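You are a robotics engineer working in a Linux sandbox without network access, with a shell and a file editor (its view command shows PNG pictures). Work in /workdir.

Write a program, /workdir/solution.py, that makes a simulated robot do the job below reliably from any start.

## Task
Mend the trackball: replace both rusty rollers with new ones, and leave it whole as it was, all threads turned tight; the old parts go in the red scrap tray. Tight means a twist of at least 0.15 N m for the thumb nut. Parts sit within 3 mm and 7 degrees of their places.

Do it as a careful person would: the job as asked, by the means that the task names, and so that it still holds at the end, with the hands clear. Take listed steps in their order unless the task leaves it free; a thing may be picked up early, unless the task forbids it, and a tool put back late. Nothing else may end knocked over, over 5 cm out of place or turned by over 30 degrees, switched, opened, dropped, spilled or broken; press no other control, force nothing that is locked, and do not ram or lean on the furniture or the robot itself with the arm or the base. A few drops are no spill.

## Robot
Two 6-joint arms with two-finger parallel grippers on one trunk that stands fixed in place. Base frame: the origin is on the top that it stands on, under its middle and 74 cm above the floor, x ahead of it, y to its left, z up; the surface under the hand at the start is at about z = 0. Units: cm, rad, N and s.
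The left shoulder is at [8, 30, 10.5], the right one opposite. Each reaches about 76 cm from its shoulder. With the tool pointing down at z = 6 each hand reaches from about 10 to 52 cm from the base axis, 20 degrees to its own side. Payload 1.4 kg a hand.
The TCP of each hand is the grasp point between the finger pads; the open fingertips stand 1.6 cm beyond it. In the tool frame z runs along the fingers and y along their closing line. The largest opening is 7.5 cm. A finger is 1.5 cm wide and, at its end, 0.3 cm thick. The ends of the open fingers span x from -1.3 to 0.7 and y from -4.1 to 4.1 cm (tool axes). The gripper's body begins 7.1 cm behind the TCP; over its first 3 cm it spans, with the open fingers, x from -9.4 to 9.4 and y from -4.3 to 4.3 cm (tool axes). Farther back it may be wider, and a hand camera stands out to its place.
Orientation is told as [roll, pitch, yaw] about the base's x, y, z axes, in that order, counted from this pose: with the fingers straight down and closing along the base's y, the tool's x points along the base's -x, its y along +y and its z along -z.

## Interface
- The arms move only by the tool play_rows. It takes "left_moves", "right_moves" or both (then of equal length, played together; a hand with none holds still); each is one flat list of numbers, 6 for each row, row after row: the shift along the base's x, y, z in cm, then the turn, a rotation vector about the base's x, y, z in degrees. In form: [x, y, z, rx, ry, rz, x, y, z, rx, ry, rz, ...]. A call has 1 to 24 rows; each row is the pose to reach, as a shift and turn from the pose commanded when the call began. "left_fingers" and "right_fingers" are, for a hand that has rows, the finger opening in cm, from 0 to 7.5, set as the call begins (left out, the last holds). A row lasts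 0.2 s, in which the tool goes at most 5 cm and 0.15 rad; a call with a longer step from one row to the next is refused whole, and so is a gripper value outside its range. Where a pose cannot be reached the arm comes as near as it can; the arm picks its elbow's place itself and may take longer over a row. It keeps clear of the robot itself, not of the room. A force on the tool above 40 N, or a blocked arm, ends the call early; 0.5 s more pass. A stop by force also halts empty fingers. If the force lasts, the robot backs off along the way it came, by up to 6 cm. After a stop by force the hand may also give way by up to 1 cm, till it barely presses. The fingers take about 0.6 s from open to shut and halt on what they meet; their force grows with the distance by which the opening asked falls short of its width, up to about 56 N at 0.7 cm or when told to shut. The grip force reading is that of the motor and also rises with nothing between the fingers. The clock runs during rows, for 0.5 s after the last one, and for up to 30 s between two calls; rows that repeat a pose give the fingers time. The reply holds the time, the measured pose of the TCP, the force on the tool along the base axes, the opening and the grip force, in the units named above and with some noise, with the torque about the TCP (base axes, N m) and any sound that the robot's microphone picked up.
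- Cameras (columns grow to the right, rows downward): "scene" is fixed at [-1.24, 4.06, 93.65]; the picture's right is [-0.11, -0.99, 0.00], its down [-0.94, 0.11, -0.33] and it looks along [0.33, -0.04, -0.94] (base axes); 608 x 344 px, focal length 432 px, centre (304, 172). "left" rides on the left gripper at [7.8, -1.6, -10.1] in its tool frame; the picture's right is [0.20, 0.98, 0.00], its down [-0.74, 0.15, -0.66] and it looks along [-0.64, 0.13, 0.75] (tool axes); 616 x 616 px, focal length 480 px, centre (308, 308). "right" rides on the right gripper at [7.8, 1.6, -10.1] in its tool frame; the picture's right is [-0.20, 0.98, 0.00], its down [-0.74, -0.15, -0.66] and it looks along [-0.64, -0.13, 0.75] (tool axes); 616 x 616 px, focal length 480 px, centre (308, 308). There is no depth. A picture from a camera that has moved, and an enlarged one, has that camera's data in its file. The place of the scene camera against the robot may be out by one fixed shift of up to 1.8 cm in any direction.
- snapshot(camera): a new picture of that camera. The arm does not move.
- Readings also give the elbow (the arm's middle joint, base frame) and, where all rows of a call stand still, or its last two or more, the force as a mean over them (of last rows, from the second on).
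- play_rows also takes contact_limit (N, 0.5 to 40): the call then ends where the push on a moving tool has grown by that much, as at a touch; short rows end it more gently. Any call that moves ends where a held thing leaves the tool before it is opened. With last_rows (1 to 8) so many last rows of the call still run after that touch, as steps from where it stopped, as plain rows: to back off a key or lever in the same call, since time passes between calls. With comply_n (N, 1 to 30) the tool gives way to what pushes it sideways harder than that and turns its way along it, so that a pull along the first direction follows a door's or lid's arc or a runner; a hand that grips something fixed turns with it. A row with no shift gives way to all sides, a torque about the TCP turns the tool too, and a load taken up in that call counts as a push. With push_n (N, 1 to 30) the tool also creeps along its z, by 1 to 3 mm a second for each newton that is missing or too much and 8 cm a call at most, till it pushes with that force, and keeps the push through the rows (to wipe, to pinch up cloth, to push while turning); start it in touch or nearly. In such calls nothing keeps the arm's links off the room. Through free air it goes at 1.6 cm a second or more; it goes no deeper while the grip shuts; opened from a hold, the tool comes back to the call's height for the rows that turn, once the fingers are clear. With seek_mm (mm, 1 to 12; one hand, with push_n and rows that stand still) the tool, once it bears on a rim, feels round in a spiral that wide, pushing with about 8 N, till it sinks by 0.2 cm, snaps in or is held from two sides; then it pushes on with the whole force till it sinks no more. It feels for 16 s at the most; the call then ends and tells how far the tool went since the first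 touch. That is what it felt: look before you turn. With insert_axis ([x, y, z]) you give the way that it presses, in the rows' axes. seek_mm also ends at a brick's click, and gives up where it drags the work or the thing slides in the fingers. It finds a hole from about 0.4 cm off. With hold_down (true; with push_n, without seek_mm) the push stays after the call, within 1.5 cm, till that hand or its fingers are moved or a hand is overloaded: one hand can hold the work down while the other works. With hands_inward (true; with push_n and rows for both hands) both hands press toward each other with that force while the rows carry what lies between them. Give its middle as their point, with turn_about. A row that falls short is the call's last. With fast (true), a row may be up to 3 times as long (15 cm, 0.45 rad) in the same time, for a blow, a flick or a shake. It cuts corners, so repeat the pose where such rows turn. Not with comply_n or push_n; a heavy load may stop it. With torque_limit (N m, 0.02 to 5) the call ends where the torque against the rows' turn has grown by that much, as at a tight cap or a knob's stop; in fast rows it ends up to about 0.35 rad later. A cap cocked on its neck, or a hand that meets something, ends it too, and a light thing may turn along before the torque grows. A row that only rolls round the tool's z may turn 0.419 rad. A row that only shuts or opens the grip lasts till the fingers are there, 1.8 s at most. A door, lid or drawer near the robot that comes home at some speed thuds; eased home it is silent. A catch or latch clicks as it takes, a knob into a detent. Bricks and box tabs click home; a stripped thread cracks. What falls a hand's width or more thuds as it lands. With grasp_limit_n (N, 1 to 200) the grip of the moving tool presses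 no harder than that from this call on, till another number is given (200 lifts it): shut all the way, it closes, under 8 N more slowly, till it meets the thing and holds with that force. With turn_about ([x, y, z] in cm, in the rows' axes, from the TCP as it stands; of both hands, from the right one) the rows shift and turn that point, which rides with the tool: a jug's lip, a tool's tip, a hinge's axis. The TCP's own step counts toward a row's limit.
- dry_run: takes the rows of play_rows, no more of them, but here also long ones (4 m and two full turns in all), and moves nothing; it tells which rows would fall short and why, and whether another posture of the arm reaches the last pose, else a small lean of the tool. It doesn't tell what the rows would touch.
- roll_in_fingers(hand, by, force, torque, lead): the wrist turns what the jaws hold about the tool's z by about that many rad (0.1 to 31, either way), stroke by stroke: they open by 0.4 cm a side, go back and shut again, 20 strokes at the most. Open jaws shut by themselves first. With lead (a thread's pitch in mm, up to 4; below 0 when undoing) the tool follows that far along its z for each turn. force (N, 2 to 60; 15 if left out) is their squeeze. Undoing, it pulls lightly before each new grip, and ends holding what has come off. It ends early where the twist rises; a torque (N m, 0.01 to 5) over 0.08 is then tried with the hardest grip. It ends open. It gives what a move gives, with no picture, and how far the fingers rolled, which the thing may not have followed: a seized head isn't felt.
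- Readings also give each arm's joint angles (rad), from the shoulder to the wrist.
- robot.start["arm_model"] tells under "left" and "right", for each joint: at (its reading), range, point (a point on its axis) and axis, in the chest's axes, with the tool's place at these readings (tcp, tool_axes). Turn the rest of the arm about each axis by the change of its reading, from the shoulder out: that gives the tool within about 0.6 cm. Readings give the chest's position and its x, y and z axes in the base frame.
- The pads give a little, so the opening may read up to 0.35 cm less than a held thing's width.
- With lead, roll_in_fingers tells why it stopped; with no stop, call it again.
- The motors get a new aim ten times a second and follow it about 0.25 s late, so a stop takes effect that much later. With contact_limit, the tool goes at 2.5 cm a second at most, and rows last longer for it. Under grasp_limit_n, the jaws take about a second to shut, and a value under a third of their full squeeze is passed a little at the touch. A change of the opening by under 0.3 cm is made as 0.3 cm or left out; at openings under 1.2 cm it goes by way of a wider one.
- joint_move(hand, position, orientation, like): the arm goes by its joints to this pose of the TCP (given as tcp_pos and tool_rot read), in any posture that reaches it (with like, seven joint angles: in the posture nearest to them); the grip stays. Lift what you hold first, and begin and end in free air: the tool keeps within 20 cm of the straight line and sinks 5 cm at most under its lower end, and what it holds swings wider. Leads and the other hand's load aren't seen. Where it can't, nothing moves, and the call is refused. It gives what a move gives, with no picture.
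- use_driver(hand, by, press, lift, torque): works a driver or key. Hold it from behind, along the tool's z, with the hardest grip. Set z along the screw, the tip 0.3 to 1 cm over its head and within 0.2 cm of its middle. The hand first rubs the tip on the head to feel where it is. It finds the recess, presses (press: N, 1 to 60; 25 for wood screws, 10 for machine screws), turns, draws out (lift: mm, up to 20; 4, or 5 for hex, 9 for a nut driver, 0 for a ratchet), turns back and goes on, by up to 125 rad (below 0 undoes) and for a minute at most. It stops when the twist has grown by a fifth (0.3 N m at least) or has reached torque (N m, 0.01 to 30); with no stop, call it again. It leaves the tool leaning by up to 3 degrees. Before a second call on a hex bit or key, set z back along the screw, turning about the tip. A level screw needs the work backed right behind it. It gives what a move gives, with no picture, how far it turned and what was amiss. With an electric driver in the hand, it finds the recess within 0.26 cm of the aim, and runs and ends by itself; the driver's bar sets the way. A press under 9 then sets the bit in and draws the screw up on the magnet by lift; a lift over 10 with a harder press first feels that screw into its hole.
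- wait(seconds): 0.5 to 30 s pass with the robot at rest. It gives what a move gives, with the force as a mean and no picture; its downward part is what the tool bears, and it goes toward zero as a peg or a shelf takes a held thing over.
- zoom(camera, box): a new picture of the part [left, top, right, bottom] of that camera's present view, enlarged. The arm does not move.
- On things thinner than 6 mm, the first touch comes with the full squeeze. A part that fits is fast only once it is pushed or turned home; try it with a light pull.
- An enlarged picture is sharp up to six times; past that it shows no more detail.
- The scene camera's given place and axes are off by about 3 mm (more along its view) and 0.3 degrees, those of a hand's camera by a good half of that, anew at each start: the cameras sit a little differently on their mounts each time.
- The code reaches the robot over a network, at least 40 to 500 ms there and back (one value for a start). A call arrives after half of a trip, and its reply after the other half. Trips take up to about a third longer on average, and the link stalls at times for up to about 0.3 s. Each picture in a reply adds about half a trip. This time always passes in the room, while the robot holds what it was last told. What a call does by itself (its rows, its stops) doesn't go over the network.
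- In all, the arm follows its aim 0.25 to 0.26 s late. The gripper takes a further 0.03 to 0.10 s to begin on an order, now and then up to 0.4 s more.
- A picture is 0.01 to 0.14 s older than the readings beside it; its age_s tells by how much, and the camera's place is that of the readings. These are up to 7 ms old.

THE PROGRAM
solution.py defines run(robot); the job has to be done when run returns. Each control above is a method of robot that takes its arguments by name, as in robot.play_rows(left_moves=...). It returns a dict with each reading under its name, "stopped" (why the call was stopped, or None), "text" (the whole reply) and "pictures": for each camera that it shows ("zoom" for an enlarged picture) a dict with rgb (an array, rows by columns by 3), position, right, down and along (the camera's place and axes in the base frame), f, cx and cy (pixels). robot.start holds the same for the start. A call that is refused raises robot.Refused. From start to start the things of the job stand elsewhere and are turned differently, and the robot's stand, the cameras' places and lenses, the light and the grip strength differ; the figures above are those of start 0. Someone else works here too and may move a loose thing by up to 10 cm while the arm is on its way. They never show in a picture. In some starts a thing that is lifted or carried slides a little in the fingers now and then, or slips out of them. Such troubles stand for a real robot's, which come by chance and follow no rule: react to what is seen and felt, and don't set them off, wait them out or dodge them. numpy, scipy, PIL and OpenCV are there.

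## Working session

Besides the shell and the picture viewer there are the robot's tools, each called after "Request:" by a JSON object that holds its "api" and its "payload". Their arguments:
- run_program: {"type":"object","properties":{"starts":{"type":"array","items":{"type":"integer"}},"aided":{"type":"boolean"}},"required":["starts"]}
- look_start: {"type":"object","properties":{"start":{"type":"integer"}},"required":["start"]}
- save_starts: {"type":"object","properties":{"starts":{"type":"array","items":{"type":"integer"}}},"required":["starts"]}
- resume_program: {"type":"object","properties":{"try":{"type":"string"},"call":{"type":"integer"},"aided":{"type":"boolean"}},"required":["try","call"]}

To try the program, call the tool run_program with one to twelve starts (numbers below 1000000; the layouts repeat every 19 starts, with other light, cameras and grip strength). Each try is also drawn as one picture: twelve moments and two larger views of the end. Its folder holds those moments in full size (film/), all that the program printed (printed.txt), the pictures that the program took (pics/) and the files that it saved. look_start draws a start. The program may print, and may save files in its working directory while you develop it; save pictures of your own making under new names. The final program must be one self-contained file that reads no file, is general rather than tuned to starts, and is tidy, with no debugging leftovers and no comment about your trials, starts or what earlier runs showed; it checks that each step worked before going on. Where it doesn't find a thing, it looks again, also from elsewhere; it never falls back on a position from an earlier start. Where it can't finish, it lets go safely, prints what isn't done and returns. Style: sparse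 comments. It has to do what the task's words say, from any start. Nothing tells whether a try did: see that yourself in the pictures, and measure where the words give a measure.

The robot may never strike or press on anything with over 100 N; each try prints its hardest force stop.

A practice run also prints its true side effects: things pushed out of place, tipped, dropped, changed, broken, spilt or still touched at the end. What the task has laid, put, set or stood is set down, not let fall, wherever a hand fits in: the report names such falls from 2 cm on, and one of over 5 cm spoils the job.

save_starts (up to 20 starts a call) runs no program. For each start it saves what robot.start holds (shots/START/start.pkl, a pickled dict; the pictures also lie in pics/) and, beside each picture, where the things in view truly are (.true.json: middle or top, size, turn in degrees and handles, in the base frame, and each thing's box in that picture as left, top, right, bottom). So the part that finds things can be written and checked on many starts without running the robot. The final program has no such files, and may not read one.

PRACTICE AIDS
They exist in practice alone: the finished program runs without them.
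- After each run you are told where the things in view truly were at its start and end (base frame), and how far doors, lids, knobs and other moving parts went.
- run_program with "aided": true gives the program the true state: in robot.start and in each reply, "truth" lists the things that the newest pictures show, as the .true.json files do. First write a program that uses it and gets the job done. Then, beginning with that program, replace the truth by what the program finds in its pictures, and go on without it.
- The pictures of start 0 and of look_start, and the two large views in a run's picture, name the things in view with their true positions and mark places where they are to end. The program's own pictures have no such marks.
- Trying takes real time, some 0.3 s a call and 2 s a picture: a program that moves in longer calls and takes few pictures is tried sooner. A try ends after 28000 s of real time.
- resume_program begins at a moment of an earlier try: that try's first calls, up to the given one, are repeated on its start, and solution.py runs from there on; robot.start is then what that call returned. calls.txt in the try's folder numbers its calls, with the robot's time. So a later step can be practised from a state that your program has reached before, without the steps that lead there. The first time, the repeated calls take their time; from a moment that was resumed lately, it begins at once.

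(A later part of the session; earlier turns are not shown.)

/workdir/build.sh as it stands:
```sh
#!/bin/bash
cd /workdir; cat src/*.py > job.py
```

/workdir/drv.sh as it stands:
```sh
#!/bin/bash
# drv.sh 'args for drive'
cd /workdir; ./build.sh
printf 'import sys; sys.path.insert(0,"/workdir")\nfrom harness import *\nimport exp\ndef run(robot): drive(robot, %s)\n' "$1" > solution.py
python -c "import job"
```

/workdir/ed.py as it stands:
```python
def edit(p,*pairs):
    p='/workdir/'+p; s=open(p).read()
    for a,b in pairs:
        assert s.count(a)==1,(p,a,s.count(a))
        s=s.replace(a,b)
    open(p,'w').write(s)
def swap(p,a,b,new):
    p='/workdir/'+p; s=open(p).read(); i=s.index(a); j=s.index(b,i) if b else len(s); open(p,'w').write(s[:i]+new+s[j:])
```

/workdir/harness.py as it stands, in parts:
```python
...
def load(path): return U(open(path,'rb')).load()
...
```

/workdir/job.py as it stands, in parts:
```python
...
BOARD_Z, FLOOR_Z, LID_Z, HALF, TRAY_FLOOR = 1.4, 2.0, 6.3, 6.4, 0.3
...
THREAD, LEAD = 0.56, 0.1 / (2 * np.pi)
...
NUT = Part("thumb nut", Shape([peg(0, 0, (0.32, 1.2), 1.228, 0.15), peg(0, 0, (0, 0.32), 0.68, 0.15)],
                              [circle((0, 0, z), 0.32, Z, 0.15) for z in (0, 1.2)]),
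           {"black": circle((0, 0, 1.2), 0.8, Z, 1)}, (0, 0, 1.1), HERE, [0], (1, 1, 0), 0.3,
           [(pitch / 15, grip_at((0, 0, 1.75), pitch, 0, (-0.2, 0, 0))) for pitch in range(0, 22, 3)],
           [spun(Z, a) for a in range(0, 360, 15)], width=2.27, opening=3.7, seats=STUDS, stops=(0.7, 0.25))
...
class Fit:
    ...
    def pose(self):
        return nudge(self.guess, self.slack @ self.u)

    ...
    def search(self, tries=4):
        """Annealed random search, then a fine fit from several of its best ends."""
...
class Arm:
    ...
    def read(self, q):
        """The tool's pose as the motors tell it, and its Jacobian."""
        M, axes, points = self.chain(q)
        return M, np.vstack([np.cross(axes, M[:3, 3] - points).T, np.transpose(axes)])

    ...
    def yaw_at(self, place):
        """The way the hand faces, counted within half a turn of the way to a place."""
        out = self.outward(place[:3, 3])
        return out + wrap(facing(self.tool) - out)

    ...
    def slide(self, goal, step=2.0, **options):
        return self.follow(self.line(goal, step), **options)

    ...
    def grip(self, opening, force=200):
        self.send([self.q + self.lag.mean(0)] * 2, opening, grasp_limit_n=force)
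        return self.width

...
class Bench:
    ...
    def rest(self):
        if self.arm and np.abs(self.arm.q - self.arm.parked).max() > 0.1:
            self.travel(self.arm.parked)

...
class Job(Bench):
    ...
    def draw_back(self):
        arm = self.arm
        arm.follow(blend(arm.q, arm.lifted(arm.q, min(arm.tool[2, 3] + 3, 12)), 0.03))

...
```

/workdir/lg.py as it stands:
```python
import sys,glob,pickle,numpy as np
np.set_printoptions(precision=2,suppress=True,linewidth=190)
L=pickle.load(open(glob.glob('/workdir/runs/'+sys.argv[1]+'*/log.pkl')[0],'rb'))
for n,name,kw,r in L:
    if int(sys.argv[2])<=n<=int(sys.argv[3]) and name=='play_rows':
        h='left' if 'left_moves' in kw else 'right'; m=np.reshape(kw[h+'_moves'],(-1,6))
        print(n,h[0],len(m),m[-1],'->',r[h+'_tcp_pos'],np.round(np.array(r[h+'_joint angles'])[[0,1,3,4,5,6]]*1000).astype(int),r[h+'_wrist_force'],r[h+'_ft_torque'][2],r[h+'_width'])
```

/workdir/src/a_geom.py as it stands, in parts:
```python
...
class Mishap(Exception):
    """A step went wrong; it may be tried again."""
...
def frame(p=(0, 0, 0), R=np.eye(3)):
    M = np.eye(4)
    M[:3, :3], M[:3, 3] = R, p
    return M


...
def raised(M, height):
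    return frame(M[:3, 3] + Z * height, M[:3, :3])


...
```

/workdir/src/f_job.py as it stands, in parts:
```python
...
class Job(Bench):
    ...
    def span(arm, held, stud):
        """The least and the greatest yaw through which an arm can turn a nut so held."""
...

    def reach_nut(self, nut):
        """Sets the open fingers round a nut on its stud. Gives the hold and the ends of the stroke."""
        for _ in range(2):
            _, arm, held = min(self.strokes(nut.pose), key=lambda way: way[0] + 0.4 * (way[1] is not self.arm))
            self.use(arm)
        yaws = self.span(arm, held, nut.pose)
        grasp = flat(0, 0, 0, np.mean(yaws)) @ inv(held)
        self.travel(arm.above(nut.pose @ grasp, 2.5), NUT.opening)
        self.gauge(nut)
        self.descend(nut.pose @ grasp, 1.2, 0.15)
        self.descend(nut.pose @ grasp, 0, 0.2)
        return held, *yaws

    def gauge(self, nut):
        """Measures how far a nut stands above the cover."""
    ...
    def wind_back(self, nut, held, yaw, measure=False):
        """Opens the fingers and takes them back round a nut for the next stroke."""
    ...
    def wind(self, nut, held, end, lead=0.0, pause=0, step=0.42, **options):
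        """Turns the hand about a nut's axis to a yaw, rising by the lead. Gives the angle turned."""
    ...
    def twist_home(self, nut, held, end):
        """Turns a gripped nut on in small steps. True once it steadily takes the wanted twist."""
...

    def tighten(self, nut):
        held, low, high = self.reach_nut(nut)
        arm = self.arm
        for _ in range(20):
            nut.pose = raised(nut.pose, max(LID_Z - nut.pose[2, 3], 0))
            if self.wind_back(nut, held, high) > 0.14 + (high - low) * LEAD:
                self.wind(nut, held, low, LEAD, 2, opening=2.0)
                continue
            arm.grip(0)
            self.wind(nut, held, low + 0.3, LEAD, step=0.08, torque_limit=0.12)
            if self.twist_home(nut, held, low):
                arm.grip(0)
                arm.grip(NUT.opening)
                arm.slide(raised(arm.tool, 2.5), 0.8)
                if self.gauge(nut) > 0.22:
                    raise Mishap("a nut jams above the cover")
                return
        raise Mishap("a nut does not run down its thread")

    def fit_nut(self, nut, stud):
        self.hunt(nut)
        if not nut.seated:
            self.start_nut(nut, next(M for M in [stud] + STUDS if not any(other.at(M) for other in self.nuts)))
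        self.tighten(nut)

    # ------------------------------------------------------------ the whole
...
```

View /workdir/v/a.png

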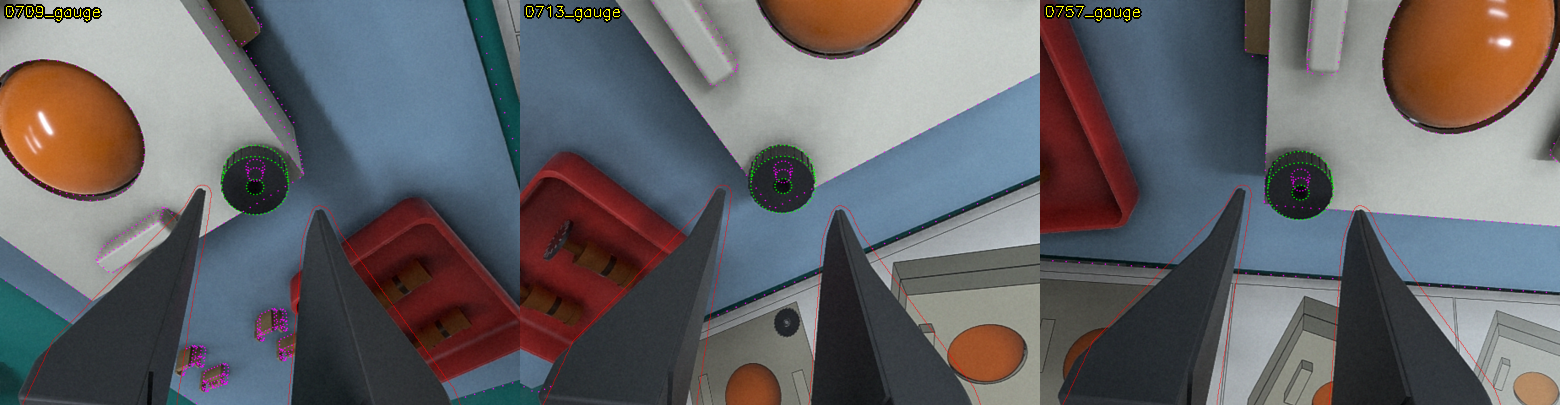

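```bash
cd /workdir && cat > turns.py <<'EOF'
import glob,re,sys
for run in sorted(sum([glob.glob('/workdir/runs/%s*'%a) for a in sys.argv[1:]],[])):
    tot={}; step=None; hand={}; last={}
    for l in open(run+'/trace.txt'):
        m=re.search(r'STEP (\d+)',l)
        if m: step=int(m[1])
        if step not in (6,7,16,17): continue
        m=re.search(r'travel (\w+) .* l(\d+)',l)
        if m and step not in last: hand[step]=m[1][0]+m[2]
        m=re.search(r' wind (-?[\d.]+)',l)
        if m: tot[step]=tot.get(step,0)+float(m[1]); last[step]=1
        m=re.search(r'twist_home \w+ \[(.*?)\]',l)
        if m: tot[step]-=0.08*len(m[1].split(','))*0.95
    print(run[-12:],' '.join('%d %s %.2f |'%(k,hand.get(k),v/6.283) for k,v in tot.items()))
EOF
python turns.py 035 034 033
```

```text
/033_start72 6 l0 6.03 | 7 l0 6.03 | 16 l0 -5.56 | 17 l2 -5.58 |
/033_start76 6 r6 6.03 | 7 l0 6.03 | 16 l2 -5.56 | 17 r10 -5.56 |
/033_start77 6 l3 6.03 | 7 l0 6.03 | 16 l0 -5.60 | 17 l4 -5.70 |
/033_start78 6 l0 6.03 | 7 l0 6.02 | 16 l2 -5.58 | 17 l2 -5.57 |
/033_start79 6 r9 5.70 | 7 l0 6.03 | 16 l0 -5.59 | 17 r12 -5.76 |
/033_start80 6 r6 6.03 | 7 l0 6.03 | 16 l0 -5.57 | 17 l4 -5.62 |
/033_start81 6 r0 6.03 | 7 r0 6.03 | 16 l1 -5.72 | 17 r2 -5.65 |
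/033_start82 6 l2 6.02 | 7 l0 6.04 | 16 l1 -5.60 | 17 l1 -5.59 |
/033_start83 6 l1 6.03 | 7 l0 6.04 | 16 l1 -5.67 | 17 l6 -13.14 |
/033_start84 6 l1 6.02 | 7 l0 6.04 | 16 l1 -5.58 | 17 l1 -5.60 |
/033_start85 6 l3 6.01 | 7 l0 6.03 | 16 l1 -5.60 | 17 l1 -6.20 |
/034_start76 6 r6 6.03 | 7 l1 6.04 | 16 l1 -5.71 | 17 r9 -5.62 |
/034_start83 6 l0 6.03 | 7 l0 6.04 | 16 l0 -5.57 | 17 l1 -5.59 |
/034_start86 6 l6 6.04 | 7 l0 6.03 | 16 l0 -5.59 | 17 l9 -5.72 |
/034_start87 6 r3 6.03 | 7 r0 6.04 | 16 l1 -5.54 | 17 r4 -5.60 |
/034_start88 6 r6 6.03 | 7 l0 6.04 | 16 l1 -5.55 | 17 r11 -5.67 |
/034_start89 6 l6 6.03 | 7 l0 6.03 | 16 l0 -5.61 | 17 l9 -5.60 |
/034_start90 6 l8 5.71 | 7 l0 6.04 | 16 l1 -5.59 | 17 l12 -5.61 |
/034_start91 6 l1 6.02 | 7 l0 6.04 | 16 l0 -5.60 | 17 l1 -5.60 |
/034_start92 6 r6 6.03 | 7 r4 6.03 | 16 l1 -5.52 | 17 r10 -5.52 |
/034_start93 6 l7 6.03 | 7 l0 6.03 | 16 l1 -5.60 | 17 l10 -5.59 |
/034_start94 6 l1 6.03 | 7 l0 6.03 | 16 l1 -5.58 | 17 l0 -5.71 |
035_start100 6 r0 6.03 | 7 r0 6.03 | 16 l1 -5.65 | 17 r1 -5.65 |
035_start101 6 l1 6.04 | 7 l0 6.03 | 16 l0 -5.60 | 17 l1 -5.70 |
035_start102 6 l0 6.03 | 7 l0 6.03 | 16 l1 -5.61 | 17 l0 -5.59 |
035_start103 6 l0 6.02 | 7 l0 6.04 | 16 l1 -5.58 | 17 l1 -4.57 |
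035_start104 6 l2 6.02 | 7 l0 6.04 | 16 l0 -5.61 | 17 l0 -5.56 |
035_start105 6 l6 6.03 | 7 l0 6.03 | 16 l1 -5.55 | 17 l9 -5.65 |
/035_start95 6 r6 6.03 | 7 l0 6.03 | 16 l1 -5.63 | 17 r10 -5.66 |
/035_start96 6 r5 6.04 | 7 l0 6.04 | 16 l0 -5.60 | 17 l1 -5.57 |
/035_start97 6 l0 6.03 | 7 l0 6.04 | 16 l1 -5.56 | 17 l1 -5.62 |
/035_start98 6 r8 5.94 | 7 l0 6.04 | 16 l0 -5.57 | 17 r10 -6.00 |
/035_start99 6 r6 6.03 | 7 l0 6.04 | 16 l1 -5.58 | 17 l3 -5.61 |
```

```bash
cd /workdir && python lg.py 035_start103 677 757 | cut -c1-170; python - <<'EOF'
import pickle
L=pickle.load(open('/workdir/runs/035_start103/log.pkl','rb'))
for n,name,kw,r in L:
    if name=='play_rows' and (690<=n<=706 or 724<=n<=754): print(n,r['left_ft_torque'],r['left_gripper_force'],end=' | ')
EOF
grep -E "^#(6[4-9][0-9]|[789][0-9][0-9]) " runs/033_start83/trace.txt | grep -v settle | cut -c1-200 | tail -45
```

```text
677 l 1 [ 0.26 -0.01 -0.14 -0.47  0.44 -0.14] -> [36.29, 1.69, 8.33] [ 653  473 1405 1220 1581 1813] [-6.3, 3.6, -2.9] -0.06 3.72
678 l 2 [-0.3  -0.1  -0.12  0.64  0.2   0.18] -> [36.16, 1.57, 8.34] [ 656  471 1405 1223 1580 1817] [-2.0, 1.8, 0.4] -0.05 2.34
679 l 24 [  -0.28    0.16   -0.24    5.16   -2.2  -109.96] -> [35.86, 1.81, 8.21] [ 761  709 1028 1358 1588   23] [-2.7, 2.0, -0.7] 0.09 2.34
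680 l 20 [  0.21  -0.05   0.58   4.04  -2.4  -91.21] -> [36.18, 1.77, 8.49] [  866   525  1323  1248  1592 -1459] [3.5, -4.0, 1.1] 0.1 2.34
681 l 1 [ 0.11  0.14 -0.04 -0.07  0.28 -2.96] -> [36.26, 1.84, 8.48] [  862   517  1337  1244  1590 -1520] [2.2, -3.5, 1.5] 0.08 2.34
682 l 1 [ 0.01 -0.01  0.02  0.22 -0.16 -4.58] -> [36.28, 1.82, 8.49] [  864   501  1360  1236  1590 -1604] [3.2, -4.8, 1.8] 0.09 2.34
683 l 1 [ 0.01 -0.01  0.02  0.22 -0.16 -4.58] -> [36.3, 1.82, 8.5] [  862   489  1379  1229  1590 -1676] [3.0, -4.3, 1.8] 0.1 2.34
684 l 1 [ 0.01 -0.01  0.02  0.22 -0.16 -4.58] -> [36.35, 1.84, 8.51] [  860   476  1398  1223  1592 -1756] [2.5, -3.4, 1.4] 0.1 2.34
685 l 11 [  -0.28   -0.35   -0.16    7.35   -4.22 -142.1 ] -> [36.07, 1.44, 8.28] [ 663  473 1405 1220 1587 1812] [2.8, -2.5, 0.3] -0.09 3.74
687 l 1 [ 0.3   0.33 -0.06  0.36 -0.29  0.1 ] -> [36.08, 1.49, 8.18] [ 661  473 1408 1218 1587 1815] [3.1, -3.3, 1.8] -0.02 3.74
688 l 1 [ 0.27  0.03 -0.21 -0.75  0.73 -0.13] -> [36.58, 1.77, 8.22] [ 646  473 1410 1210 1580 1810] [3.2, -2.5, 1.3] 0.06 3.74
689 l 1 [-0.6  -0.35 -0.03  0.32  0.52  0.14] -> [36.32, 1.64, 8.21] [ 651  473 1410 1215 1576 1815] [-0.4, 1.1, -0.8] -0.07 3.74
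690 l 2 [ 0.26  0.07 -0.01 -0.   -0.3   0.54] -> [36.24, 1.71, 8.21] [ 651  473 1410 1218 1574 1813] [2.7, -1.2, 2.0] -0.07 2.33
691 l 24 [  -0.32    0.19   -0.22    5.2    -2.47 -110.04] -> [35.98, 1.65, 8.08] [ 763  716 1023 1354 1590   31] [0.6, 0.3, 0.4] 0.08 2.31
692 l 20 [  0.21  -0.04   0.58   3.98  -2.35 -91.28] -> [35.98, 1.7, 8.15] [ 824  663 1107 1318 1585 -609] [-2.5, 4.6, 0.4] -0.15 2.31
693 l 1 [-0.    0.26  0.47  0.7  -0.21 -5.14] -> [35.99, 1.69, 8.25] [ 827  661 1108 1319 1585 -648] [5.8, -8.2, 2.1] 0.21 2.31
694 l 1 [ 0.16 -0.17 -0.   -0.17 -0.45 -4.58] -> [35.99, 1.65, 8.23] [ 833  658 1117 1319 1585 -714] [-0.6, 0.9, -0.9] 0.21 2.31
695 l 1 [ 0.01 -0.01  0.02  0.23 -0.12 -4.58] -> [36.01, 1.65, 8.26] [ 840  649 1129 1316 1587 -780] [3.7, -5.2, 0.6] 0.22 2.31
696 l 1 [ 0.01 -0.01  0.02  0.23 -0.12 -4.58] -> [36.05, 1.67, 8.26] [ 843  634 1157 1304 1587 -866] [0.6, -3.5, 0.8] 0.26 2.31
697 l 1 [ 0.01 -0.01  0.02  0.23 -0.12 -4.58] -> [36.03, 1.64, 8.28] [ 848  620 1178 1295 1587 -939] [3.2, -4.7, 1.1] 0.21 2.31
698 l 1 [ 0.12  0.11  0.02  0.23 -0.13 -4.35] -> [36.13, 1.73, 8.28] [  850   604  1204  1285  1587 -1019] [3.6, -5.9, 1.4] 0.26 2.31
699 l 1 [-0.09 -0.13  0.02  0.23 -0.13 -4.8 ] -> [36.09, 1.68, 8.29] [  855   588  1227  1276  1587 -1094] [4.4, -7.1, 1.8] 0.23 2.31
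700 l 1 [ 0.12  0.11  0.02  0.23 -0.13 -4.35] -> [36.14, 1.73, 8.31] [  857   576  1246  1269  1585 -1166] [3.2, -6.0, 1.3] 0.27 2.31
701 l 1 [-0.1  -0.13  0.02  0.24 -0.13 -4.8 ] -> [36.08, 1.68, 8.32] [  862   564  1267  1262  1585 -1237] [2.6, -5.1, 1.7] 0.28 2.31
702 l 1 [ 0.23  0.23  0.02  0.24 -0.13 -4.13] -> [36.19, 1.77, 8.33] [  860   552  1285  1257  1583 -1314] [1.9, -5.4, 0.2] 0.3 2.31
703 l 1 [-0.2  -0.25  0.02  0.24 -0.13 -5.02] -> [36.17, 1.75, 8.36] [  862   536  1309  1248  1583 -1391] [4.3, -7.4, 1.4] 0.33 2.31
704 l 1 [ 0.23  0.22  0.02  0.24 -0.13 -4.13] -> [36.21, 1.78, 8.36] [  862   522  1330  1243  1581 -1468] [0.5, -6.0, 0.2] 0.31 2.31
705 l 1 [ 0.01 -0.01  0.02  0.24 -0.13 -4.58] -> [36.22, 1.78, 8.37] [  862   511  1347  1237  1583 -1541] [1.1, -2.6, 0.5] 0.35 2.31
706 l 2 [-0.24 -0.26 -0.27 -0.15  0.83  3.98] -> [36.08, 1.71, 8.33] [  866   511  1347  1237  1581 -1532] [-3.5, 4.5, -0.5] -0.19 2.31
707 l 2 [-0.14 -0.07 -0.04 -0.08  0.09  0.4 ] -> [35.99, 1.72, 8.38] [  867   511  1346  1241  1583 -1517] [-2.7, 2.4, -0.7] -0.04 3.72
708 l 4 [-0.08  0.02  2.42  0.32  0.28  0.8 ] -> [36.11, 1.59, 11.28] [  867   515  1227  1346  1581 -1501] [-3.6, 5.8, -1.9] -0.06 3.72
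710 l 2 [ 0.19 -0.22  0.53 -0.85 -0.56  0.91] -> [36.21, 1.46, 11.54] [  867   515  1216  1346  1583 -1485] [-2.8, 3.9, -2.5] -0.03 4.91
711 l 2 [ 0.03 -0.06  0.91 -0.26 -0.19  0.85] -> [36.26, 1.4, 12.62] [  867   520  1168  1386  1583 -1473] [-4.9, 8.7, -3.7] -0.06 4.91
712 l 16 [-0.06  0.58 -1.6  -3.42  2.71 92.29] -> [36.06, 1.74, 11.16] [ 759  728  876 1480 1592   30] [-5.7, 5.6, -3.0] -0.03 3.72
714 l 3 [ 0.01  0.06 -1.06 -0.72 -0.21 -0.39] -> [36.06, 1.74, 9.53] [ 759  728  944 1422 1592   28] [2.2, -3.3, 1.2] 0.03 3.72
715 l 1 [-0.01  0.   -0.06  0.03  0.03 -0.11] -> [36.07, 1.76, 9.31] [ 759  726  955 1415 1592   28] [3.9, -4.1, 1.8] 0.0 3.72
716 l 1 [-0.04  0.05  0.05  0.58 -0.65 -0.98] -> [35.98, 1.83, 9.31] [ 763  723  962 1412 1595   17] [-4.0, 3.5, -2.2] 0.01 3.72
717 l 1 [ 0.1  -0.01 -0.33 -0.14  1.03 -0.04] -> [36.06, 1.82, 9.29] [ 759  721  963 1410 1588   16] [0.8, -0.5, -0.2] 0.06 3.72
718 l 2 [-0.01 -0.02 -0.92 -0.27 -0.53  1.03] -> [36.11, 1.8, 8.11] [ 759  719 1016 1361 1590   17] [6.8, -6.3, 2.4] -0.03 3.72
719 l 7 [ -0.08  -0.51   0.12  -5.69   2.76 108.75] -> [36.18, 1.3, 8.25] [ 665  480 1395 1225 1590 1826] [7.4, -5.7, 1.6] -0.08 3.72
721 l 1 [ 0.06  0.34 -0.09  0.35 -0.04 -0.29] -> [36.23, 1.52, 8.19] [ 660  476 1403 1222 1590 1824] [2.0, -2.2, 0.4] 0.02 3.72
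722 l 1 [-0.05  0.15  0.05 -0.06 -0.14 -0.64] -> [36.29, 1.63, 8.2] [ 658  475 1407 1218 1588 1815] [4.6, -4.9, 0.6] 0.07 3.72
723 l 1 [-0.23 -0.07  0.03  0.13 -0.24 -0.71] -> [36.12, 1.61, 8.2] [ 661  466 1419 1211 1592 1815] [4.1, -3.3, 2.0] 0.03 3.72
724 l 2 [ 0.19 -0.36 -0.3   0.11  0.45  1.73] -> [36.1, 1.51, 8.18] [ 663  466 1419 1210 1590 1824] [-1.1, 2.6, 0.3] -0.04 2.24
725 l 24 [  -0.28    0.17   -0.3     4.87   -1.32 -109.79] -> [36.17, 1.59, 8.15] [ 658  504 1361 1236 1592 1646] [3.3, -2.4, 2.6] -0.11 2.24
726 l 1 [ 0.1   0.16 -0.04 -0.08  0.09 -4.82] -> [36.17, 1.7, 8.15] [ 654  504 1361 1229 1590 1590] [-1.2, -0.5, -0.2] 0.08 2.24
727 l 1 [-0.13 -0.11 -0.02  0.19 -0.07 -4.81] -> [36.12, 1.68, 8.09] [ 656  515 1347 1230 1588 1518] [-5.4, 2.3, 0.4] 0.13 2.24
728 l 1 [ 0.1   0.13 -0.01  0.18 -0.07 -4.34] -> [36.15, 1.71, 8.09] [ 654  532 1319 1241 1587 1428] [2.1, -2.4, 0.3] 0.06 2.24
729 l 1 [-0.16 -0.13 -0.04  0.55 -0.33 -5.01] -> [35.99, 1.63, 8.08] [ 660  545 1302 1248 1588 1356] [-3.5, 2.7, -0.6] 0.14 2.24
730 l 1 [ 0.22  0.25 -0.01  0.2  -0.04 -4.11] -> [36.08, 1.75, 8.04] [ 658  557 1285 1253 1587 1290] [-4.8, 1.4, -0.1] 0.08 2.24
731 l 1 [-0.24 -0.23 -0.01  0.2  -0.04 -5.04] -> [35.95, 1.65, 8.06] [ 665  574 1255 1265 1588 1197] [-6.8, 3.5, -0.2] 0.12 2.24
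732 l 1 [-0.01  0.01 -0.01  0.2  -0.04 -4.57] -> [35.93, 1.65, 8.05] [ 668  585 1237 1272 1588 1131] [-6.5, 4.1, 0.4] 0.19 2.24
733 l 1 [-0.01  0.01 -0.01  0.2  -0.04 -4.58] -> [35.92, 1.68, 8.05] [ 672  599 1216 1281 1587 1056] [-4.7, 2.5, -0.2] 0.13 2.22
734 l 1 [-0.01  0.01 -0.01  0.2  -0.04 -4.58] -> [35.93, 1.64, 8.08] [ 675  609 1199 1285 1587  983] [1.8, -3.9, -0.5] 0.15 2.22
735 l 1 [-0.01  0.01 -0.01  0.2  -0.05 -4.58] -> [35.85, 1.69, 8.0] [ 682  628 1169 1300 1587  897] [-9.5, 6.3, 0.2] 0.1 2.21
736 l 1 [-0.01  0.01 -0.01  0.2  -0.05 -4.58] -> [35.86, 1.72, 8.0] [ 686  639 1152 1307 1587  824] [-7.1, 4.5, 0.2] 0.12 2.21
737 l 1 [-0.01  0.01 -0.    0.2  -0.05 -4.58] -> [35.84, 1.72, 8.01] [ 693  649 1134 1314 1587  750] [-3.1, 0.3, -0.9] 0.11 2.21
738 l 1 [-0.01  0.01 -0.    0.19 -0.05 -4.58] -> [35.8, 1.76, 8.01] [ 698  660 1119 1319 1588  682] [-7.5, 4.0, -0.3] 0.12 2.2
739 l 5 [ 0.16 -0.12  0.52 -3.84  0.47 69.25] -> [36.23, 1.74, 8.23] [ 658  468 1415 1213 1595 1808] [6.0, -4.7, 2.1] -0.09 3.71
741 l 2 [ 0.05  0.01 -0.2   0.35  0.25  0.05] -> [36.23, 1.77, 8.18] [ 658  466 1419 1211 1593 1822] [-2.4, 2.4, -0.3] 0.0 2.34
742 l 24 [  -0.32   -0.02   -0.35    4.67   -1.3  -109.67] -> [36.18, 1.71, 8.1] [ 656  546 1299 1250 1590 1368] [1.8, 0.2, 0.4] -0.11 2.33
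743 l 1 [-0.17 -0.24 -0.04  0.09  0.28 -5.28] -> [36.08, 1.66, 8.07] [ 660  553 1288 1253 1588 1321] [0.1, 0.9, 0.4] 0.14 2.33
744 l 1 [ 0.07  0.12 -0.04  0.55 -0.34 -4.56] -> [36.08, 1.69, 8.02] [ 661  569 1264 1264 1588 1246] [-8.3, 6.1, -0.4] 0.26 2.33
745 l 1 [-0.09 -0.09  0.02 -0.15  0.22 -4.59] -> [36.05, 1.69, 8.02] [ 665  583 1241 1272 1588 1171] [-5.8, 4.8, 0.8] 0.18 2.33
746 l 1 [ 0.07  0.12 -0.04  0.55 -0.34 -4.55] -> [36.04, 1.69, 8.04] [ 668  597 1220 1281 1590 1101] [-5.1, 5.8, 0.5] 0.22 2.33
747 l 1 [-0.09 -0.09  0.02 -0.16  0.22 -4.59] -> [36.04, 1.66, 8.05] [ 670  606 1204 1283 1587 1031] [-2.6, 2.2, 0.4] 0.21 2.33
748 l 1 [ 0.07  0.11 -0.03  0.54 -0.34 -4.56] -> [36.03, 1.68, 8.03] [ 675  620 1183 1293 1588  962] [-5.1, 3.8, -0.5] 0.3 2.33
749 l 1 [-0.01  0.01 -0.01  0.2  -0.05 -4.58] -> [36.0, 1.69, 8.02] [ 681  634 1161 1304 1588  887] [-8.5, 5.6, -0.4] 0.36 2.33
750 l 1 [-0.09 -0.09  0.02 -0.16  0.23 -4.6 ] -> [36.0, 1.65, 8.05] [ 686  649 1133 1314 1585  798] [-1.6, 0.1, 0.4] 0.25 2.33
751 l 1 [ 0.08  0.11 -0.03  0.53 -0.35 -4.56] -> [35.99, 1.68, 8.02] [ 691  658 1122 1318 1588  738] [-3.7, 4.1, -0.2] 0.3 2.33
752 l 1 [-0.01  0.01 -0.    0.2  -0.05 -4.58] -> [35.99, 1.66, 8.0] [ 698  667 1107 1323 1588  674] [-6.0, 5.8, -0.4] 0.42 2.33
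753 l 1 [-0.    0.01 -0.    0.2  -0.05 -4.58] -> [35.99, 1.66, 8.0] [ 705  679 1087 1332 1588  595] [-6.7, 5.6, 0.3] 0.37 2.33
754 l 2 [ 0.03 -0.1   0.08 -0.44  0.03  3.69] -> [36.03, 1.65, 8.03] [ 703  677 1087 1330 1588  593] [1.8, 0.0, 0.6] -0.09 2.33
755 l 2 [ 0.04 -0.01  0.03 -0.12 -0.04 -0.01] -> [36.03, 1.64, 8.04] [ 703  677 1087 1330 1588  597] [0.8, 0.1, 0.9] -0.08 3.73
756 l 4 [0.01 0.   2.33 0.1  0.22 0.17] -> [35.98, 1.65, 10.67] [ 703  681  974 1433 1588  600] [-6.7, 5.4, -1.7] -0.05 3.73
690 [0.06, 0.0, -0.07] 53.3 | 691 [0.02, 0.1, 0.08] 53.3 | 692 [-0.02, 0.27, -0.15] 53.0 | 693 [-0.06, -0.2, 0.21] 53.0 | 694 [-0.19, -0.5, 0.21] 52.7 | 695 [-0.21, -0.45, 0.22] 53.2 | 696 [0.13, -0.32, 0.26] 52.5 | 697 [-0.09, -0.43, 0.21] 53.0 | 698 [0.09, -0.3, 0.26] 53.0 | 699 [0.05, -0.17, 0.23] 53.2 | 700 [0.11, -0.27, 0.27] 53.2 | 701 [0.0, -0.43, 0.28] 52.7 | 702 [-0.1, -0.56, 0.3] 53.3 | 703 [0.0, -0.49, 0.33] 52.4 | 704 [-0.18, -0.53, 0.31] 53.3 | 705 [-0.48, -0.56, 0.35] 52.8 | 706 [-0.24, -0.36, -0.19] 53.0 | 724 [0.1, -0.07, -0.04] 53.2 | 725 [-0.3, -0.28, -0.11] 53.3 | 726 [0.37, 0.36, 0.08] 53.8 | 727 [0.48, 0.31, 0.13] 53.0 | 728 [0.36, 0.18, 0.06] 53.3 | 729 [0.22, 0.15, 0.14] 53.1 | 730 [0.64, 0.21, 0.08] 53.4 | 731 [0.16, -0.04, 0.12] 53.0 | 732 [-0.03, -0.01, 0.19] 52.8 | 733 [0.41, 0.13, 0.13] 52.6 | 734 [0.41, 0.33, 0.15] 53.4 | 735 [-0.07, -0.32, 0.1] 52.6 | 736 [0.08, -0.11, 0.12] 53.0 | 737 [0.06, -0.12, 0.11] 52.7 | 738 [0.07, -0.18, 0.12] 52.5 | 739 [0.06, 0.02, -0.09] 0.1 | 741 [0.09, 0.14, 0.0] 53.0 | 742 [-0.12, -0.09, -0.11] 52.8 | 743 [0.26, 0.28, 0.14] 53.1 | 744 [-0.22, -0.37, 0.26] 52.9 | 745 [0.01, -0.14, 0.18] 53.3 | 746 [-0.01, -0.03, 0.22] 53.3 | 747 [0.53, 0.19, 0.21] 53.3 | 748 [0.23, 0.2, 0.3] 53.1 | 749 [-0.06, -0.14, 0.36] 53.1 |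 750 [-0.04, -0.31, 0.25] 53.3 | 751 [0.22, 0.26, 0.3] 53.6 | 752 [0.19, 0.25, 0.42] 53.2 | 753 [-0.16, -0.11, 0.37] 52.8 | 754 [0.01, 0.05, -0.09] 53.0 | #806   load thumb nut 0.61/0.61 [-0.00 -0.00 0.00 -0.0 -0.1 -0.0] (5.08 -5.42 10.90 y-151) w2.20 case 0.63/310[-0.04 0.09 -0.05 0.2 0.1 0.2] ar 0.71/161[0.01 0.01 0.01 -0.1 0.0 -0.0]
#808   travel left (5.46 -6.22 12.56 y66 l5) 9.3s
#809   load thumb nut 0.65/0.60 [-0.00 0.00 0.00 0.0 0.0 -0.0] (5.48 -5.62 10.05 y66) w2.20 case 0.64/474[-0.06 -0.03 -0.01 -0.0 0.1 0.2] ar 0.66/198[-0.01 -0.04 0.07 -0.2 -0.1 -0.2]
#821   load thumb nut 0.64/0.61 [-0.00 0.00 0.00 -0.0 -0.0 0.0] (4.70 -4.70 7.78 y66) w2.20 case 0.62/435[0.03 -0.03 0.01 -0.1 -0.0 0.2] ar 0.66/179[-0.00 -0.03 0.04 -0.1 -0.0 -0.1]
#833   load thumb nut 0.64/0.61 [-0.00 0.00 0.00 -0.0 0.0 0.0] (4.65 -4.76 7.22 y67) w2.20 case 0.62/389[0.02 -0.02 0.05 -0.1 -0.1 0.0] ar 0.67/157[0.00 -0.01 0.01 -0.0 -0.0 -0.0]
#842    wind -3.80 [-0.32 0.47 -0.36 -0.0 1.1 0.0] F[6.0, -6.3, 1.2] T[0.07, -0.06, 0.07] w2.20 g31
#844    stud [-0.66 -0.09  3.29] (5.72 -4.68 9.90 y-152 l6) F[-2.5, 2.9, -2.6] T[-0.04, -0.02, -0.03] w2.20 g31
#846    stud [-0.51 -0.22  3.52] (5.81 -4.75 10.33 y-152 l7) F[-4.0, 4.1, -2.0] T[-0.01, -0.03, -0.02] w2.20 g31
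#848    stud [-0.58 -0.22  4.09] (5.77 -4.72 10.68 y-152 l7) F[-4.1, 4.3, -2.8] T[-0.03, -0.06, 0.0] w2.20 g31
#851   load thumb nut 0.61/0.61 [-0.01 0.00 0.00 0.0 0.0 -0.0] (5.24 -5.47 11.05 y-152) w2.20 case 0.63/307[0.03 0.10 0.01 0.1 0.0 0.2] ar 0.73/163[-0.01 -0.02 -0.01 0.0 0.0 -0.2]
#853   travel left (5.18 -6.02 12.54 y66 l5) 9.2s
#854   load thumb nut 0.65/0.61 [0.00 0.00 0.00 0.0 -0.1 -0.0] (5.19 -5.41 9.98 y66) w2.20 case 0.64/483[-0.08 -0.05 -0.02 -0.0 0.2 0.1] ar 0.65/203[-0.01 -0.03 0.05 -0.1 -0.1 -0.2]
#862   load thumb nut 0.63/0.60 [-0.00 0.00 0.00 -0.0 -0.0 -0.0] (4.94 -4.93 7.56 y67) w2.20 case 0.61/376[0.03 0.04 0.09 -0.0 -0.1 0.1] ar 0.71/137[0.01 -0.01 0.03 -0.1 -0.1 0.0]
#865   load thumb nut 0.64/0.60 [-0.00 0.00 0.00 0.0 0.1 0.0] (4.90 -5.00 7.23 y67) w2.20 case 0.60/387[-0.03 -0.02 -0.00 -0.0 0.1 -0.0] ar 0.75/124[0.01 -0.00 0.02 -0.0 -0.0 0.0]
#870    wind -3.81 [-0.37 0.38 -0.47 -0.1 1.3 -0.1] F[5.3, -5.1, 1.6] T[0.05, -0.05, 0.04] w2.20 g31
#872    stud [-0.57  0.06  2.95] (5.54 -4.62 9.50 y-152 l6) F[-4.3, 4.8, -4.2] T[-0.07, 0.01, -0.01] w2.20 g31
#874    stud [-0.5   0.01  3.41] (5.56 -4.65 10.03 y-152 l6) F[-3.7, 3.8, -3.1] T[-0.05, -0.02, -0.02] w2.20 g31
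#876    stud [-0.39  0.03  3.62] (5.47 -4.66 10.24 y-152 l6) F[-3.1, 2.1, -2.2] T[-0.06, -0.02, -0.05] w2.20 g31
#879   load thumb nut 0.63/0.60 [-0.00 -0.00 -0.01 0.0 -0.3 -0.0] (4.94 -5.32 10.62 y-151) w2.20 case 0.62/300[0.02 0.13 0.00 0.1 0.0 0.2] ar 0.70/159[-0.01 -0.01 -0.00 -0.0 0.0 -0.1]
#881   travel left (5.14 -6.21 12.52 y66 l5) 9.2s
#882   load thumb nut 0.65/0.60 [-0.00 0.00 -0.00 0.0 -0.1 -0.0] (5.13 -5.58 9.96 y67) w2.20 case 0.65/476[-0.05 -0.02 0.00 -0.0 0.1 0.1] ar 0.64/186[-0.01 -0.03 0.05 -0.1 -0.0 -0.1]
#888   load thumb nut 0.63/0.60 [0.00 0.00 0.00 0.0 -0.1 -0.0] (4.81 -5.13 7.53 y66) w2.20 case 0.62/406[-0.01 0.01 0.01 0.0 0.0 0.1] ar 0.65/127[0.01 -0.01 0.02 -0.1 -0.0 -0.0]
#899   load thumb nut 0.64/0.60 [-0.00 0.00 0.00 0.0 0.0 0.0] (4.98 -5.20 7.33 y67) w2.20 case 0.59/361[0.00 -0.00 0.08 -0.1 -0.1 0.1] ar 0.71/120[0.02 -0.01 0.04 -0.1 -0.0 0.0]
#909    wind -3.80 [-0.21 0.04 -0.22 -0.8 0.5 0.0] F[3.4, -4.4, 2.0] T[-0.06, -0.03, 0.05] w2.20 g31
#911    stud [-0.26 -0.03  3.19] (5.34 -4.79 9.82 y-152 l6) F[-5.5, 4.0, -3.9] T[-0.06, -0.05, -0.01] w2.20 g31
#914    stud [-0.22 -0.07  3.72] (5.37 -4.80 10.36 y-152 l6) F[-2.9, 2.3, -1.5] T[-0.04, -0.04, -0.04] w2.20 g31
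#916    stud [-0.2  -0.12  4.11] (5.39 -4.81 10.69 y-152 l6) F[-2.8, 2.6, -1.8] T[-0.04, -0.03, 0.03] w2.20 g31
#919   load thumb nut 0.62/0.60 [-0.01 0.00 -0.00 0.0 -0.2 -0.0] (4.73 -5.58 11.06 y-152) w2.20 case 0.66/315[-0.06 0.08 -0.10 0.2 0.2 0.2] ar 0.71/165[0.00 0.01 0.01 -0.1 0.0 -0.0]
#919 MISHAP Mishap: a nut does not catch its thread
#919 RECOVER {'keep': True}
#920   load thumb nut 0.63/0.60 [-0.00 -0.00 0.00 -0.0 -0.2 -0.0] (4.73 -5.58 11.05 y-151) w2.20 case 0.68/314[-0.00 0.01 -0.01 0.0 0.0 0.1] ar 0.71/165[-0.00 -0.00 0.00 -0.0 0.0 -0.1]
#923   travel left (5.24 -6.09 12.56 y66 l4) 9.4s
#924   load thumb nut 0.65/0.60 [-0.00 0.00 0.00 0.0 -0.1 -0.0] (5.24 -5.46 9.97 y66) w2.20 case 0.66/484[-0.04 -0.03 -0.05 0.0 0.1 0.1] ar 0.63/175[-0.01 -0.03 0.06 -0.2 -0.0 -0.2]
#935   load thumb nut 0.64/0.60 [0.00 0.00 0.00 0.0 -0.0 -0.0] (4.84 -5.08 7.59 y66) w2.20 case 0.63/395[-0.07 0.02 0.00 0.0 0.1 0.1] ar 0.63/122[0.00 -0.01 0.02 -0.1 -0.0 -0.0]
#937   load thumb nut 0.64/0.60 [-0.00 -0.00 0.00 -0.0 -0.0 0.0] (4.94 -5.03 7.14 y67) w2.20 case 0.61/385[-0.01 -0.02 -0.01 -0.0 0.0 0.0] ar 0.64/122[0.00 -0.01 0.02 -0.1 -0.0 -0.0]
#947    wind -3.81 [-0.17 0.15 -0.22 -0.7 0.7 -0.3] F[5.7, -7.2, 2.7] T[0.04, 0.0, 0.05] w2.20 g31
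#949    stud [-0.5   0.03  3.  ] (5.47 -4.69 9.59 y-152 l6) F[-1.9, 3.0, -2.7] T[-0.04, -0.02, -0.01] w2.20 g31
#951    stud [-0.46  0.04  3.29] (5.44 -4.65 9.91 y-152 l6) F[-2.2, 2.0, -3.5] T[-0.04, -0.05, -0.04] w2.20 g31
#954    stud [-0.4  -0.05  4.07] (5.46 -4.70 10.63 y-152 l6) F[-0.2, 0.6, -1.6] T[-0.05, -0.03, -0.01] w2.20 g31
#957   load thumb nut 0.61/0.60 [0.00 -0.00 -0.00 -0.0 -0.2 -0.0] (4.91 -5.36 10.92 y-151) w2.20 case 0.63/309[0.00 0.10 0.00 0.1 0.0 0.2] ar 0.70/160[-0.01 -0.02 -0.01 0.0 0.0 -0.2]
#959   travel left (5.23 -6.00 12.63 y66 l4) 9.3s
#960   load thumb nut 0.65/0.60 [-0.00 0.00 0.00 -0.0 -0.0 -0.0] (5.24 -5.39 10.04 y67) w2.20 case 0.65/487[-0.04 -0.03 -0.03 0.0 0.1 0.1] ar 0.64/175[-0.01 -0.03 0.05 -0.2 -0.0 -0.2]
#972   load thumb nut 0.66/0.60 [-0.00 0.00 0.00 0.0 -0.1 -0.0] (5.01 -4.99 8.17 y66) w2.20 case 0.64/431[0.01 0.00 0.01 -0.0 0.0 0.1] ar 0.65/137[-0.00 -0.01 0.02 -0.1 -0.0 -0.1]
#984   load thumb nut 0.67/0.60 [-0.00 -0.00 0.00 -0.0 -0.0 -0.0] (4.57 -4.71 6.98 y67) w2.20 case 0.62/407[0.00 -0.06 -0.03 -0.1 0.0 0.1] ar 0.67/133[0.00 -0.01 0.02 -0.1 -0.0 -0.1]
#998    wind -3.79 [-0.32 0.15 -0.21 -0.9 1.0 0.1] F[6.2, -6.1, 2.3] T[-0.04, -0.02, 0.05] w2.20 g31
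```

```bash
cd /workdir && cat > solution.py <<'EOF'
import sys; sys.path.insert(0,"/workdir")
import pickle, numpy as np
def run(robot):
    L=pickle.load(open('/workdir/runs/035_start103/log.pkl','rb'))
    def tell(n,r):
        t=robot.snapshot(camera='left').get('truth')
        t=t if isinstance(t,list) else t
        s=' '.join('%s %s y%s t%s %s|'%(x['name'][-5:],x['centre'],x['yaw'],x.get('tilt'),x['foot_top_z']) for x in t if x['name'] in('thumb nut','trackball cover','trackball base','ball') )
        print(n,'yaw %.0f'%np.degrees(r['left_tool_rot'][2]),r['left_ft_torque'][2],r['left_width'],s)
    for n,name,kw,r in L:
        if 677<n<=756 and name=='play_rows':
            o=robot.play_rows(**kw)
            if n in (678,680,684,690,691,692,696,700,705,707,724,725,731,738,741,742,748,753,755): tell(n,o)
EOF
head -3 runs/035_start103/calls.txt; sed -n 676,679p runs/035_start103/calls.txt
```

```text
1 2.0 s play_rows
2 4.2 s play_rows
3 8.5 s play_rows
676 895.8 s play_rows
677 896.6 s play_rows
678 897.6 s play_rows
679 906.2 s play_rows
```

Request:
{"api": "resume_program", "payload": {"try": "035_start103", "call": 677, "aided": true}}

```text
start 103: the program ran to its end; ended at 1004 s after 93 calls; force stops 0; side effects: none; picture: runs/036_start103/film.png
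truly, at the start (base frame, cm): new roller middle [18.4, -20.9, 2.4], turned -141.0 degrees; new roller middle [18.3, 6.4, 2.4], turned -130.0 degrees; ball middle [31.3, 7.6, 4.9], turned -90.0 degrees; trackball cover middle [31.3, 7.6, 5.7], turned -90.0 degrees; thumb nut middle [26.3, 12.6, 6.9], turned -90.0 degrees; thumb nut middle [36.3, 2.6, 6.9], turned -90.0 degrees; red scrap tray top [38.0, -13.7, 1.8], turned 101.0 degrees; scrap tray middle [38.0, -13.7, 2.7], turned -79.0 degrees; trackball base middle [31.3, 7.6, 4.2], turned -90.0 degrees; trackball project board middle [31.3, 7.6, 1.6], turned -90.0 degrees; monitor plug middle [30.1, 55.3, 0.6], turned -90.0 degrees; trackball leaflet middle [57.1, 4.4, 13.3], turned -90.0 degrees
truly, at the end (base frame, cm): ball middle [31.4, 7.7, 4.9], turned -46.0 degrees; trackball cover middle [31.4, 7.6, 5.7], turned -90.0 degrees; thumb nut middle [36.3, 2.6, 7.0], turned 3.0 degrees; rusty roller middle [38.3, -16.7, 2.8], turned -171.0 degrees; rusty roller middle [37.6, -10.9, 2.9], turned -169.0 degrees; red scrap tray top [38.0, -13.7, 1.8], turned 101.0 degrees; trackball base middle [31.3, 7.6, 4.2], turned -90.0 degrees; trackball project board middle [31.3, 7.6, 1.6], turned -90.0 degrees; scrap tray middle [38.0, -13.7, 2.7], turned -79.0 degrees; trackball leaflet middle [57.1, 4.4, 13.3], turned -90.0 degrees
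[31.4, 7.6, 4.2] y-90.0 t0 [1.4, 6.9]|
707 yaw -79 -0.05 3.72 ball [31.4, 7.6, 4.9] y-46.0 t2 [1.9, 7.8]| cover [31.4, 7.6, 5.7] y-89.0 t0 [4.0, 7.4]| b nut [26.4, 12.6, 6.9] y77.0 t0 [6.3, 7.5]| b nut [36.3, 2.6, 7.1] y-72.0 t0 [6.5, 7.7]|  base [31.4, 7.6, 4.2] y-90.0 t0 [1.4, 6.9]|
724 yaw 79 -0.03 2.25 ball [31.4, 7.6, 4.9] y-46.0 t2 [1.9, 7.8]| cover [31.4, 7.6, 5.7] y-89.0 t0 [4.0, 7.4]| b nut [26.4, 12.6, 6.9] y77.0 t0 [6.3, 7.5]| b nut [36.3, 2.6, 7.1] y-72.0 t0 [6.4, 7.7]|  base [31.3, 7.6, 4.2] y-90.0 t0 [1.4, 6.9]|
725 yaw 12 -0.09 2.24 ball [31.4, 7.7, 4.9] y-46.0 t2 [1.9, 7.8]| cover [31.4, 7.6, 5.7] y-89.0 t0 [4.0, 7.4]| b nut [26.4, 12.6, 6.9] y77.0 t0 [6.3, 7.5]| b nut [36.3, 2.6, 7.0] y-141.0 t0 [6.4, 7.6]|  base [31.3, 7.6, 4.2] y-90.0 t0 [1.4, 6.9]|
731 yaw -14 0.23 2.24 ball [31.4, 7.7, 4.9] y-46.0 t2 [1.9, 7.8]| cover [31.3, 7.6, 5.7] y-90.0 t0 [4.0, 7.4]| b nut [26.4, 12.7, 6.9] y77.0 t0 [6.3, 7.5]| b nut [36.3, 2.6, 7.0] y-167.0 t0 [6.4, 7.6]|  base [31.3, 7.6, 4.2] y-90.0 t0 [1.4, 6.9]|
738 yaw -47 0.07 2.22 ball [31.4, 7.7, 4.9] y-46.0 t2 [1.9, 7.8]| cover [31.3, 7.6, 5.7] y-90.0 t0 [4.0, 7.4]| b nut [26.4, 12.7, 6.9] y77.0 t0 [6.3, 7.5]| b nut [36.3, 2.6, 7.0] y159.0 t0 [6.4, 7.6]|  base [31.3, 7.6, 4.2] y-90.0 t0 [1.4, 6.9]|
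741 yaw 21 -0.02 2.34 ball [31.4, 7.7, 4.9] y-46.0 t2 [1.9, 7.8]| cover [31.3, 7.6, 5.7] y-90.0 t0 [4.0, 7.4]| b nut [26.4, 12.7, 6.9] y76.0 t0 [6.3, 7.5]| b nut [36.3, 2.6, 7.0] y159.0 t0 [6.4, 7.6]|  base [31.3, 7.6, 4.2] y-90.0 t0 [1.4, 6.9]|
742 yaw -88 0.12 2.34 ball [31.4, 7.7, 4.9] y-46.0 t2 [1.9, 7.8]| cover [31.3, 7.6, 5.7] y-90.0 t0 [4.0, 7.4]| b nut [26.4, 12.7, 6.9] y77.0 t0 [6.3, 7.5]| b nut [36.3, 2.6, 7.0] y51.0 t0 [6.4, 7.6]|  base [31.3, 7.6, 4.2] y-90.0 t0 [1.4, 6.9]|
748 yaw -115 0.16 2.34 ball [31.4, 7.7, 4.9] y-46.0 t2 [1.9, 7.9]| cover [31.3, 7.6, 5.7] y-90.0 t0 [4.0, 7.4]| b nut [26.4, 12.7, 6.9] y77.0 t0 [6.3, 7.5]| b nut [36.3, 2.6, 7.0] y24.0 t0 [6.4, 7.6]|  base [31.3, 7.6, 4.2] y-90.0 t0 [1.4, 6.9]|
753 yaw -137 0.31 2.34 ball [31.4, 7.7, 4.9] y-46.0 t2 [1.9, 7.9]| cover [31.4, 7.6, 5.7] y-90.0 t0 [4.0, 7.4]| b nut [26.4, 12.7, 6.9] y77.0 t0 [6.3, 7.5]| b nut [36.3, 2.6, 7.0] y2.0 t0 [6.4, 7.6]|  base [31.4, 7.6, 4.2] y-90.0 t0 [1.4, 6.9]|
755 yaw -136 -0.08 3.73 ball [31.4, 7.7, 4.9] y-46.0 t2 [1.9, 7.9]| cover [31.4, 7.6, 5.7] y-90.0 t0 [4.0, 7.4]| b nut [26.4, 12.7, 6.9] y77.0 t0 [6.3, 7.5]| b nut [36.3, 2.6, 7.0] y3.0 t0 [6.4, 7.6]|  base [31.3, 7.6, 4.2] y-90.0 t0 [1.4, 6.9]|
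```

```bash
cd /workdir && python - <<'EOF'
from ed import *
s=open('src/f_job.py').read()
a=s.index('    def tighten(self, nut):'); b=s.index('    def fit_nut(')
s=s[:a]+'''    def tighten(self, nut):
        """Runs a nut down till it takes the wanted twist twice, the second time at once from a fresh grip."""
        counted, met = nut.pose, False
        held, low, high = self.reach_nut(nut, 0.2)
        arm, nut.pose = self.arm, counted
        for _ in range(24):
            nut.pose = raised(nut.pose, max(LID_Z - nut.pose[2, 3], 0))
            start = min(high, max(arm.yaw_at(nut.pose), low + 1.0)) if met else high
            if self.wind_back(nut, held, start) > 0.04 + (high - low) * LEAD and not met:
                self.wind(nut, held, low, LEAD, 2, opening=2.0)
                continue
            arm.grip(0)
            if not met:
                self.wind(nut, held, low + 0.3, LEAD, step=0.08, torque_limit=0.12)
            met, again = self.twist_home(nut, held, low), met
            arm.grip(0)
            if met and again and start - arm.yaw_at(nut.pose) < 0.5:
                arm.grip(NUT.opening)
                arm.slide(raised(arm.tool, 2.5), 0.8)
                if self.gauge(nut) > 0.25:
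                    raise Mishap("a nut jams above the cover")
                return
        raise Mishap("a nut does not run down its thread")

'''+s[b:]
open('src/f_job.py','w').write(s)
edit('src/f_job.py',
('''    def reach_nut(self, nut):
        """Sets the open fingers round a nut on its stud. Gives the hold and the ends of the stroke."""
''','''    def reach_nut(self, nut, higher=0.0):
        """Sets the open fingers round a nut on its stud. Gives the hold and the ends of the stroke."""
'''),
('''        yaws = self.span(arm, held, nut.pose)
''','''        held = held @ frame(-higher * Z)
        yaws = self.span(arm, held, nut.pose)
'''))
EOF
cat exp.py | head -40; grep -n "CHECKPOINT 17" runs/035_start103/trace.txt runs/035_start98/trace.txt
```

```text
from harness import *
from job import *
def survey(j):
    say('FOUND',[(t.part.name,apply(inv(j.arm.stand),t.pose[:3,3])) for t in j.new+[j.tray]])
    for t in j.new+[j.tray]:
        j.attempt(lambda:(j.hunt(t),j.inspect(t)))
    print([np.round(apply(inv(j.arms[0].stand),t.pose[:3,3]),1).tolist() for t in j.new+[j.tray]])

def dropper(plans):
    """plans: part name -> fraction of the way at which it is let fall (once)."""
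    orig=Arm.follow; trav=Job.travel; st={'on':None}
    def travel(j,*r):
        if j.load and j.load.part.name in plans and not st.get('done'):
            st['on']=plans[j.load.part.name]
        try: trav(j,*r)
        finally: st['on']=None
    def follow(a,path,learn=True,**o):
        if st['on'] is None: return orig(a,path,learn,**o)
        P=np.array([a.true(q)[0][:3,3] for q in path]); s=np.r_[0,np.cumsum(norm(np.diff(P[:,:2],axis=0),axis=1))]
        if s[-1]<5: return orig(a,path,learn,**o)
        k=int(np.searchsorted(s,st['on']*s[-1])); st['on']=None; st['done']=True
        orig(a,path[:k],False); w=a.width
        say('DROP at',tool(a.tool))
        a.send([a.aim+(path[k]-path[k-1])*0.5*(i+1) for i in range(3)],w+0.7)
        a.send([a.aim]*4,0)
        return False
    Arm.follow=follow; Job.travel=travel
def droptest(robot,cases):
    def when(p):
        d,c=p.split('/'); return [float(l.split('t=')[1]) for l in open('/workdir/runs/%s/trace.txt'%d) if 'CHECKPOINT '+c[3:-4]+' ' in l][0]
    p=min(cases,key=lambda p:abs(when(p)-robot.start['time']))
    dropper(cases[p][0]); drive(robot,resume=p,until=cases[p][1])
runs/035_start103/trace.txt:340:#590 CHECKPOINT 17 t=788
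runs/035_start98/trace.txt:343:#568 CHECKPOINT 17 t=909
```

```bash
cd /workdir && cat >> exp.py <<'EOF'
def overtwist(j):
    nut=j.nuts[1]; held,low,high=j.reach_nut(nut,0.2); j.wind_back(nut,held,high); j.arm.grip(0); out=[]
    for yaw in np.arange(high-0.08,high-2,-0.08):
        j.wind(nut,held,yaw); out.append(j.arm.reply[j.arm.hand+'_ft_torque'][2])
    print(out,j.arm.reply['text'][-200:]); j.arm.grip(0); j.arm.grip(3.7); j.draw_back(); j.rest()
EOF
./drv.sh "resume=['035_start103/cp_17.pkl','035_start98/cp_17.pkl'],until=18,after=exp.overtwist"
```

```text
(no output)
```

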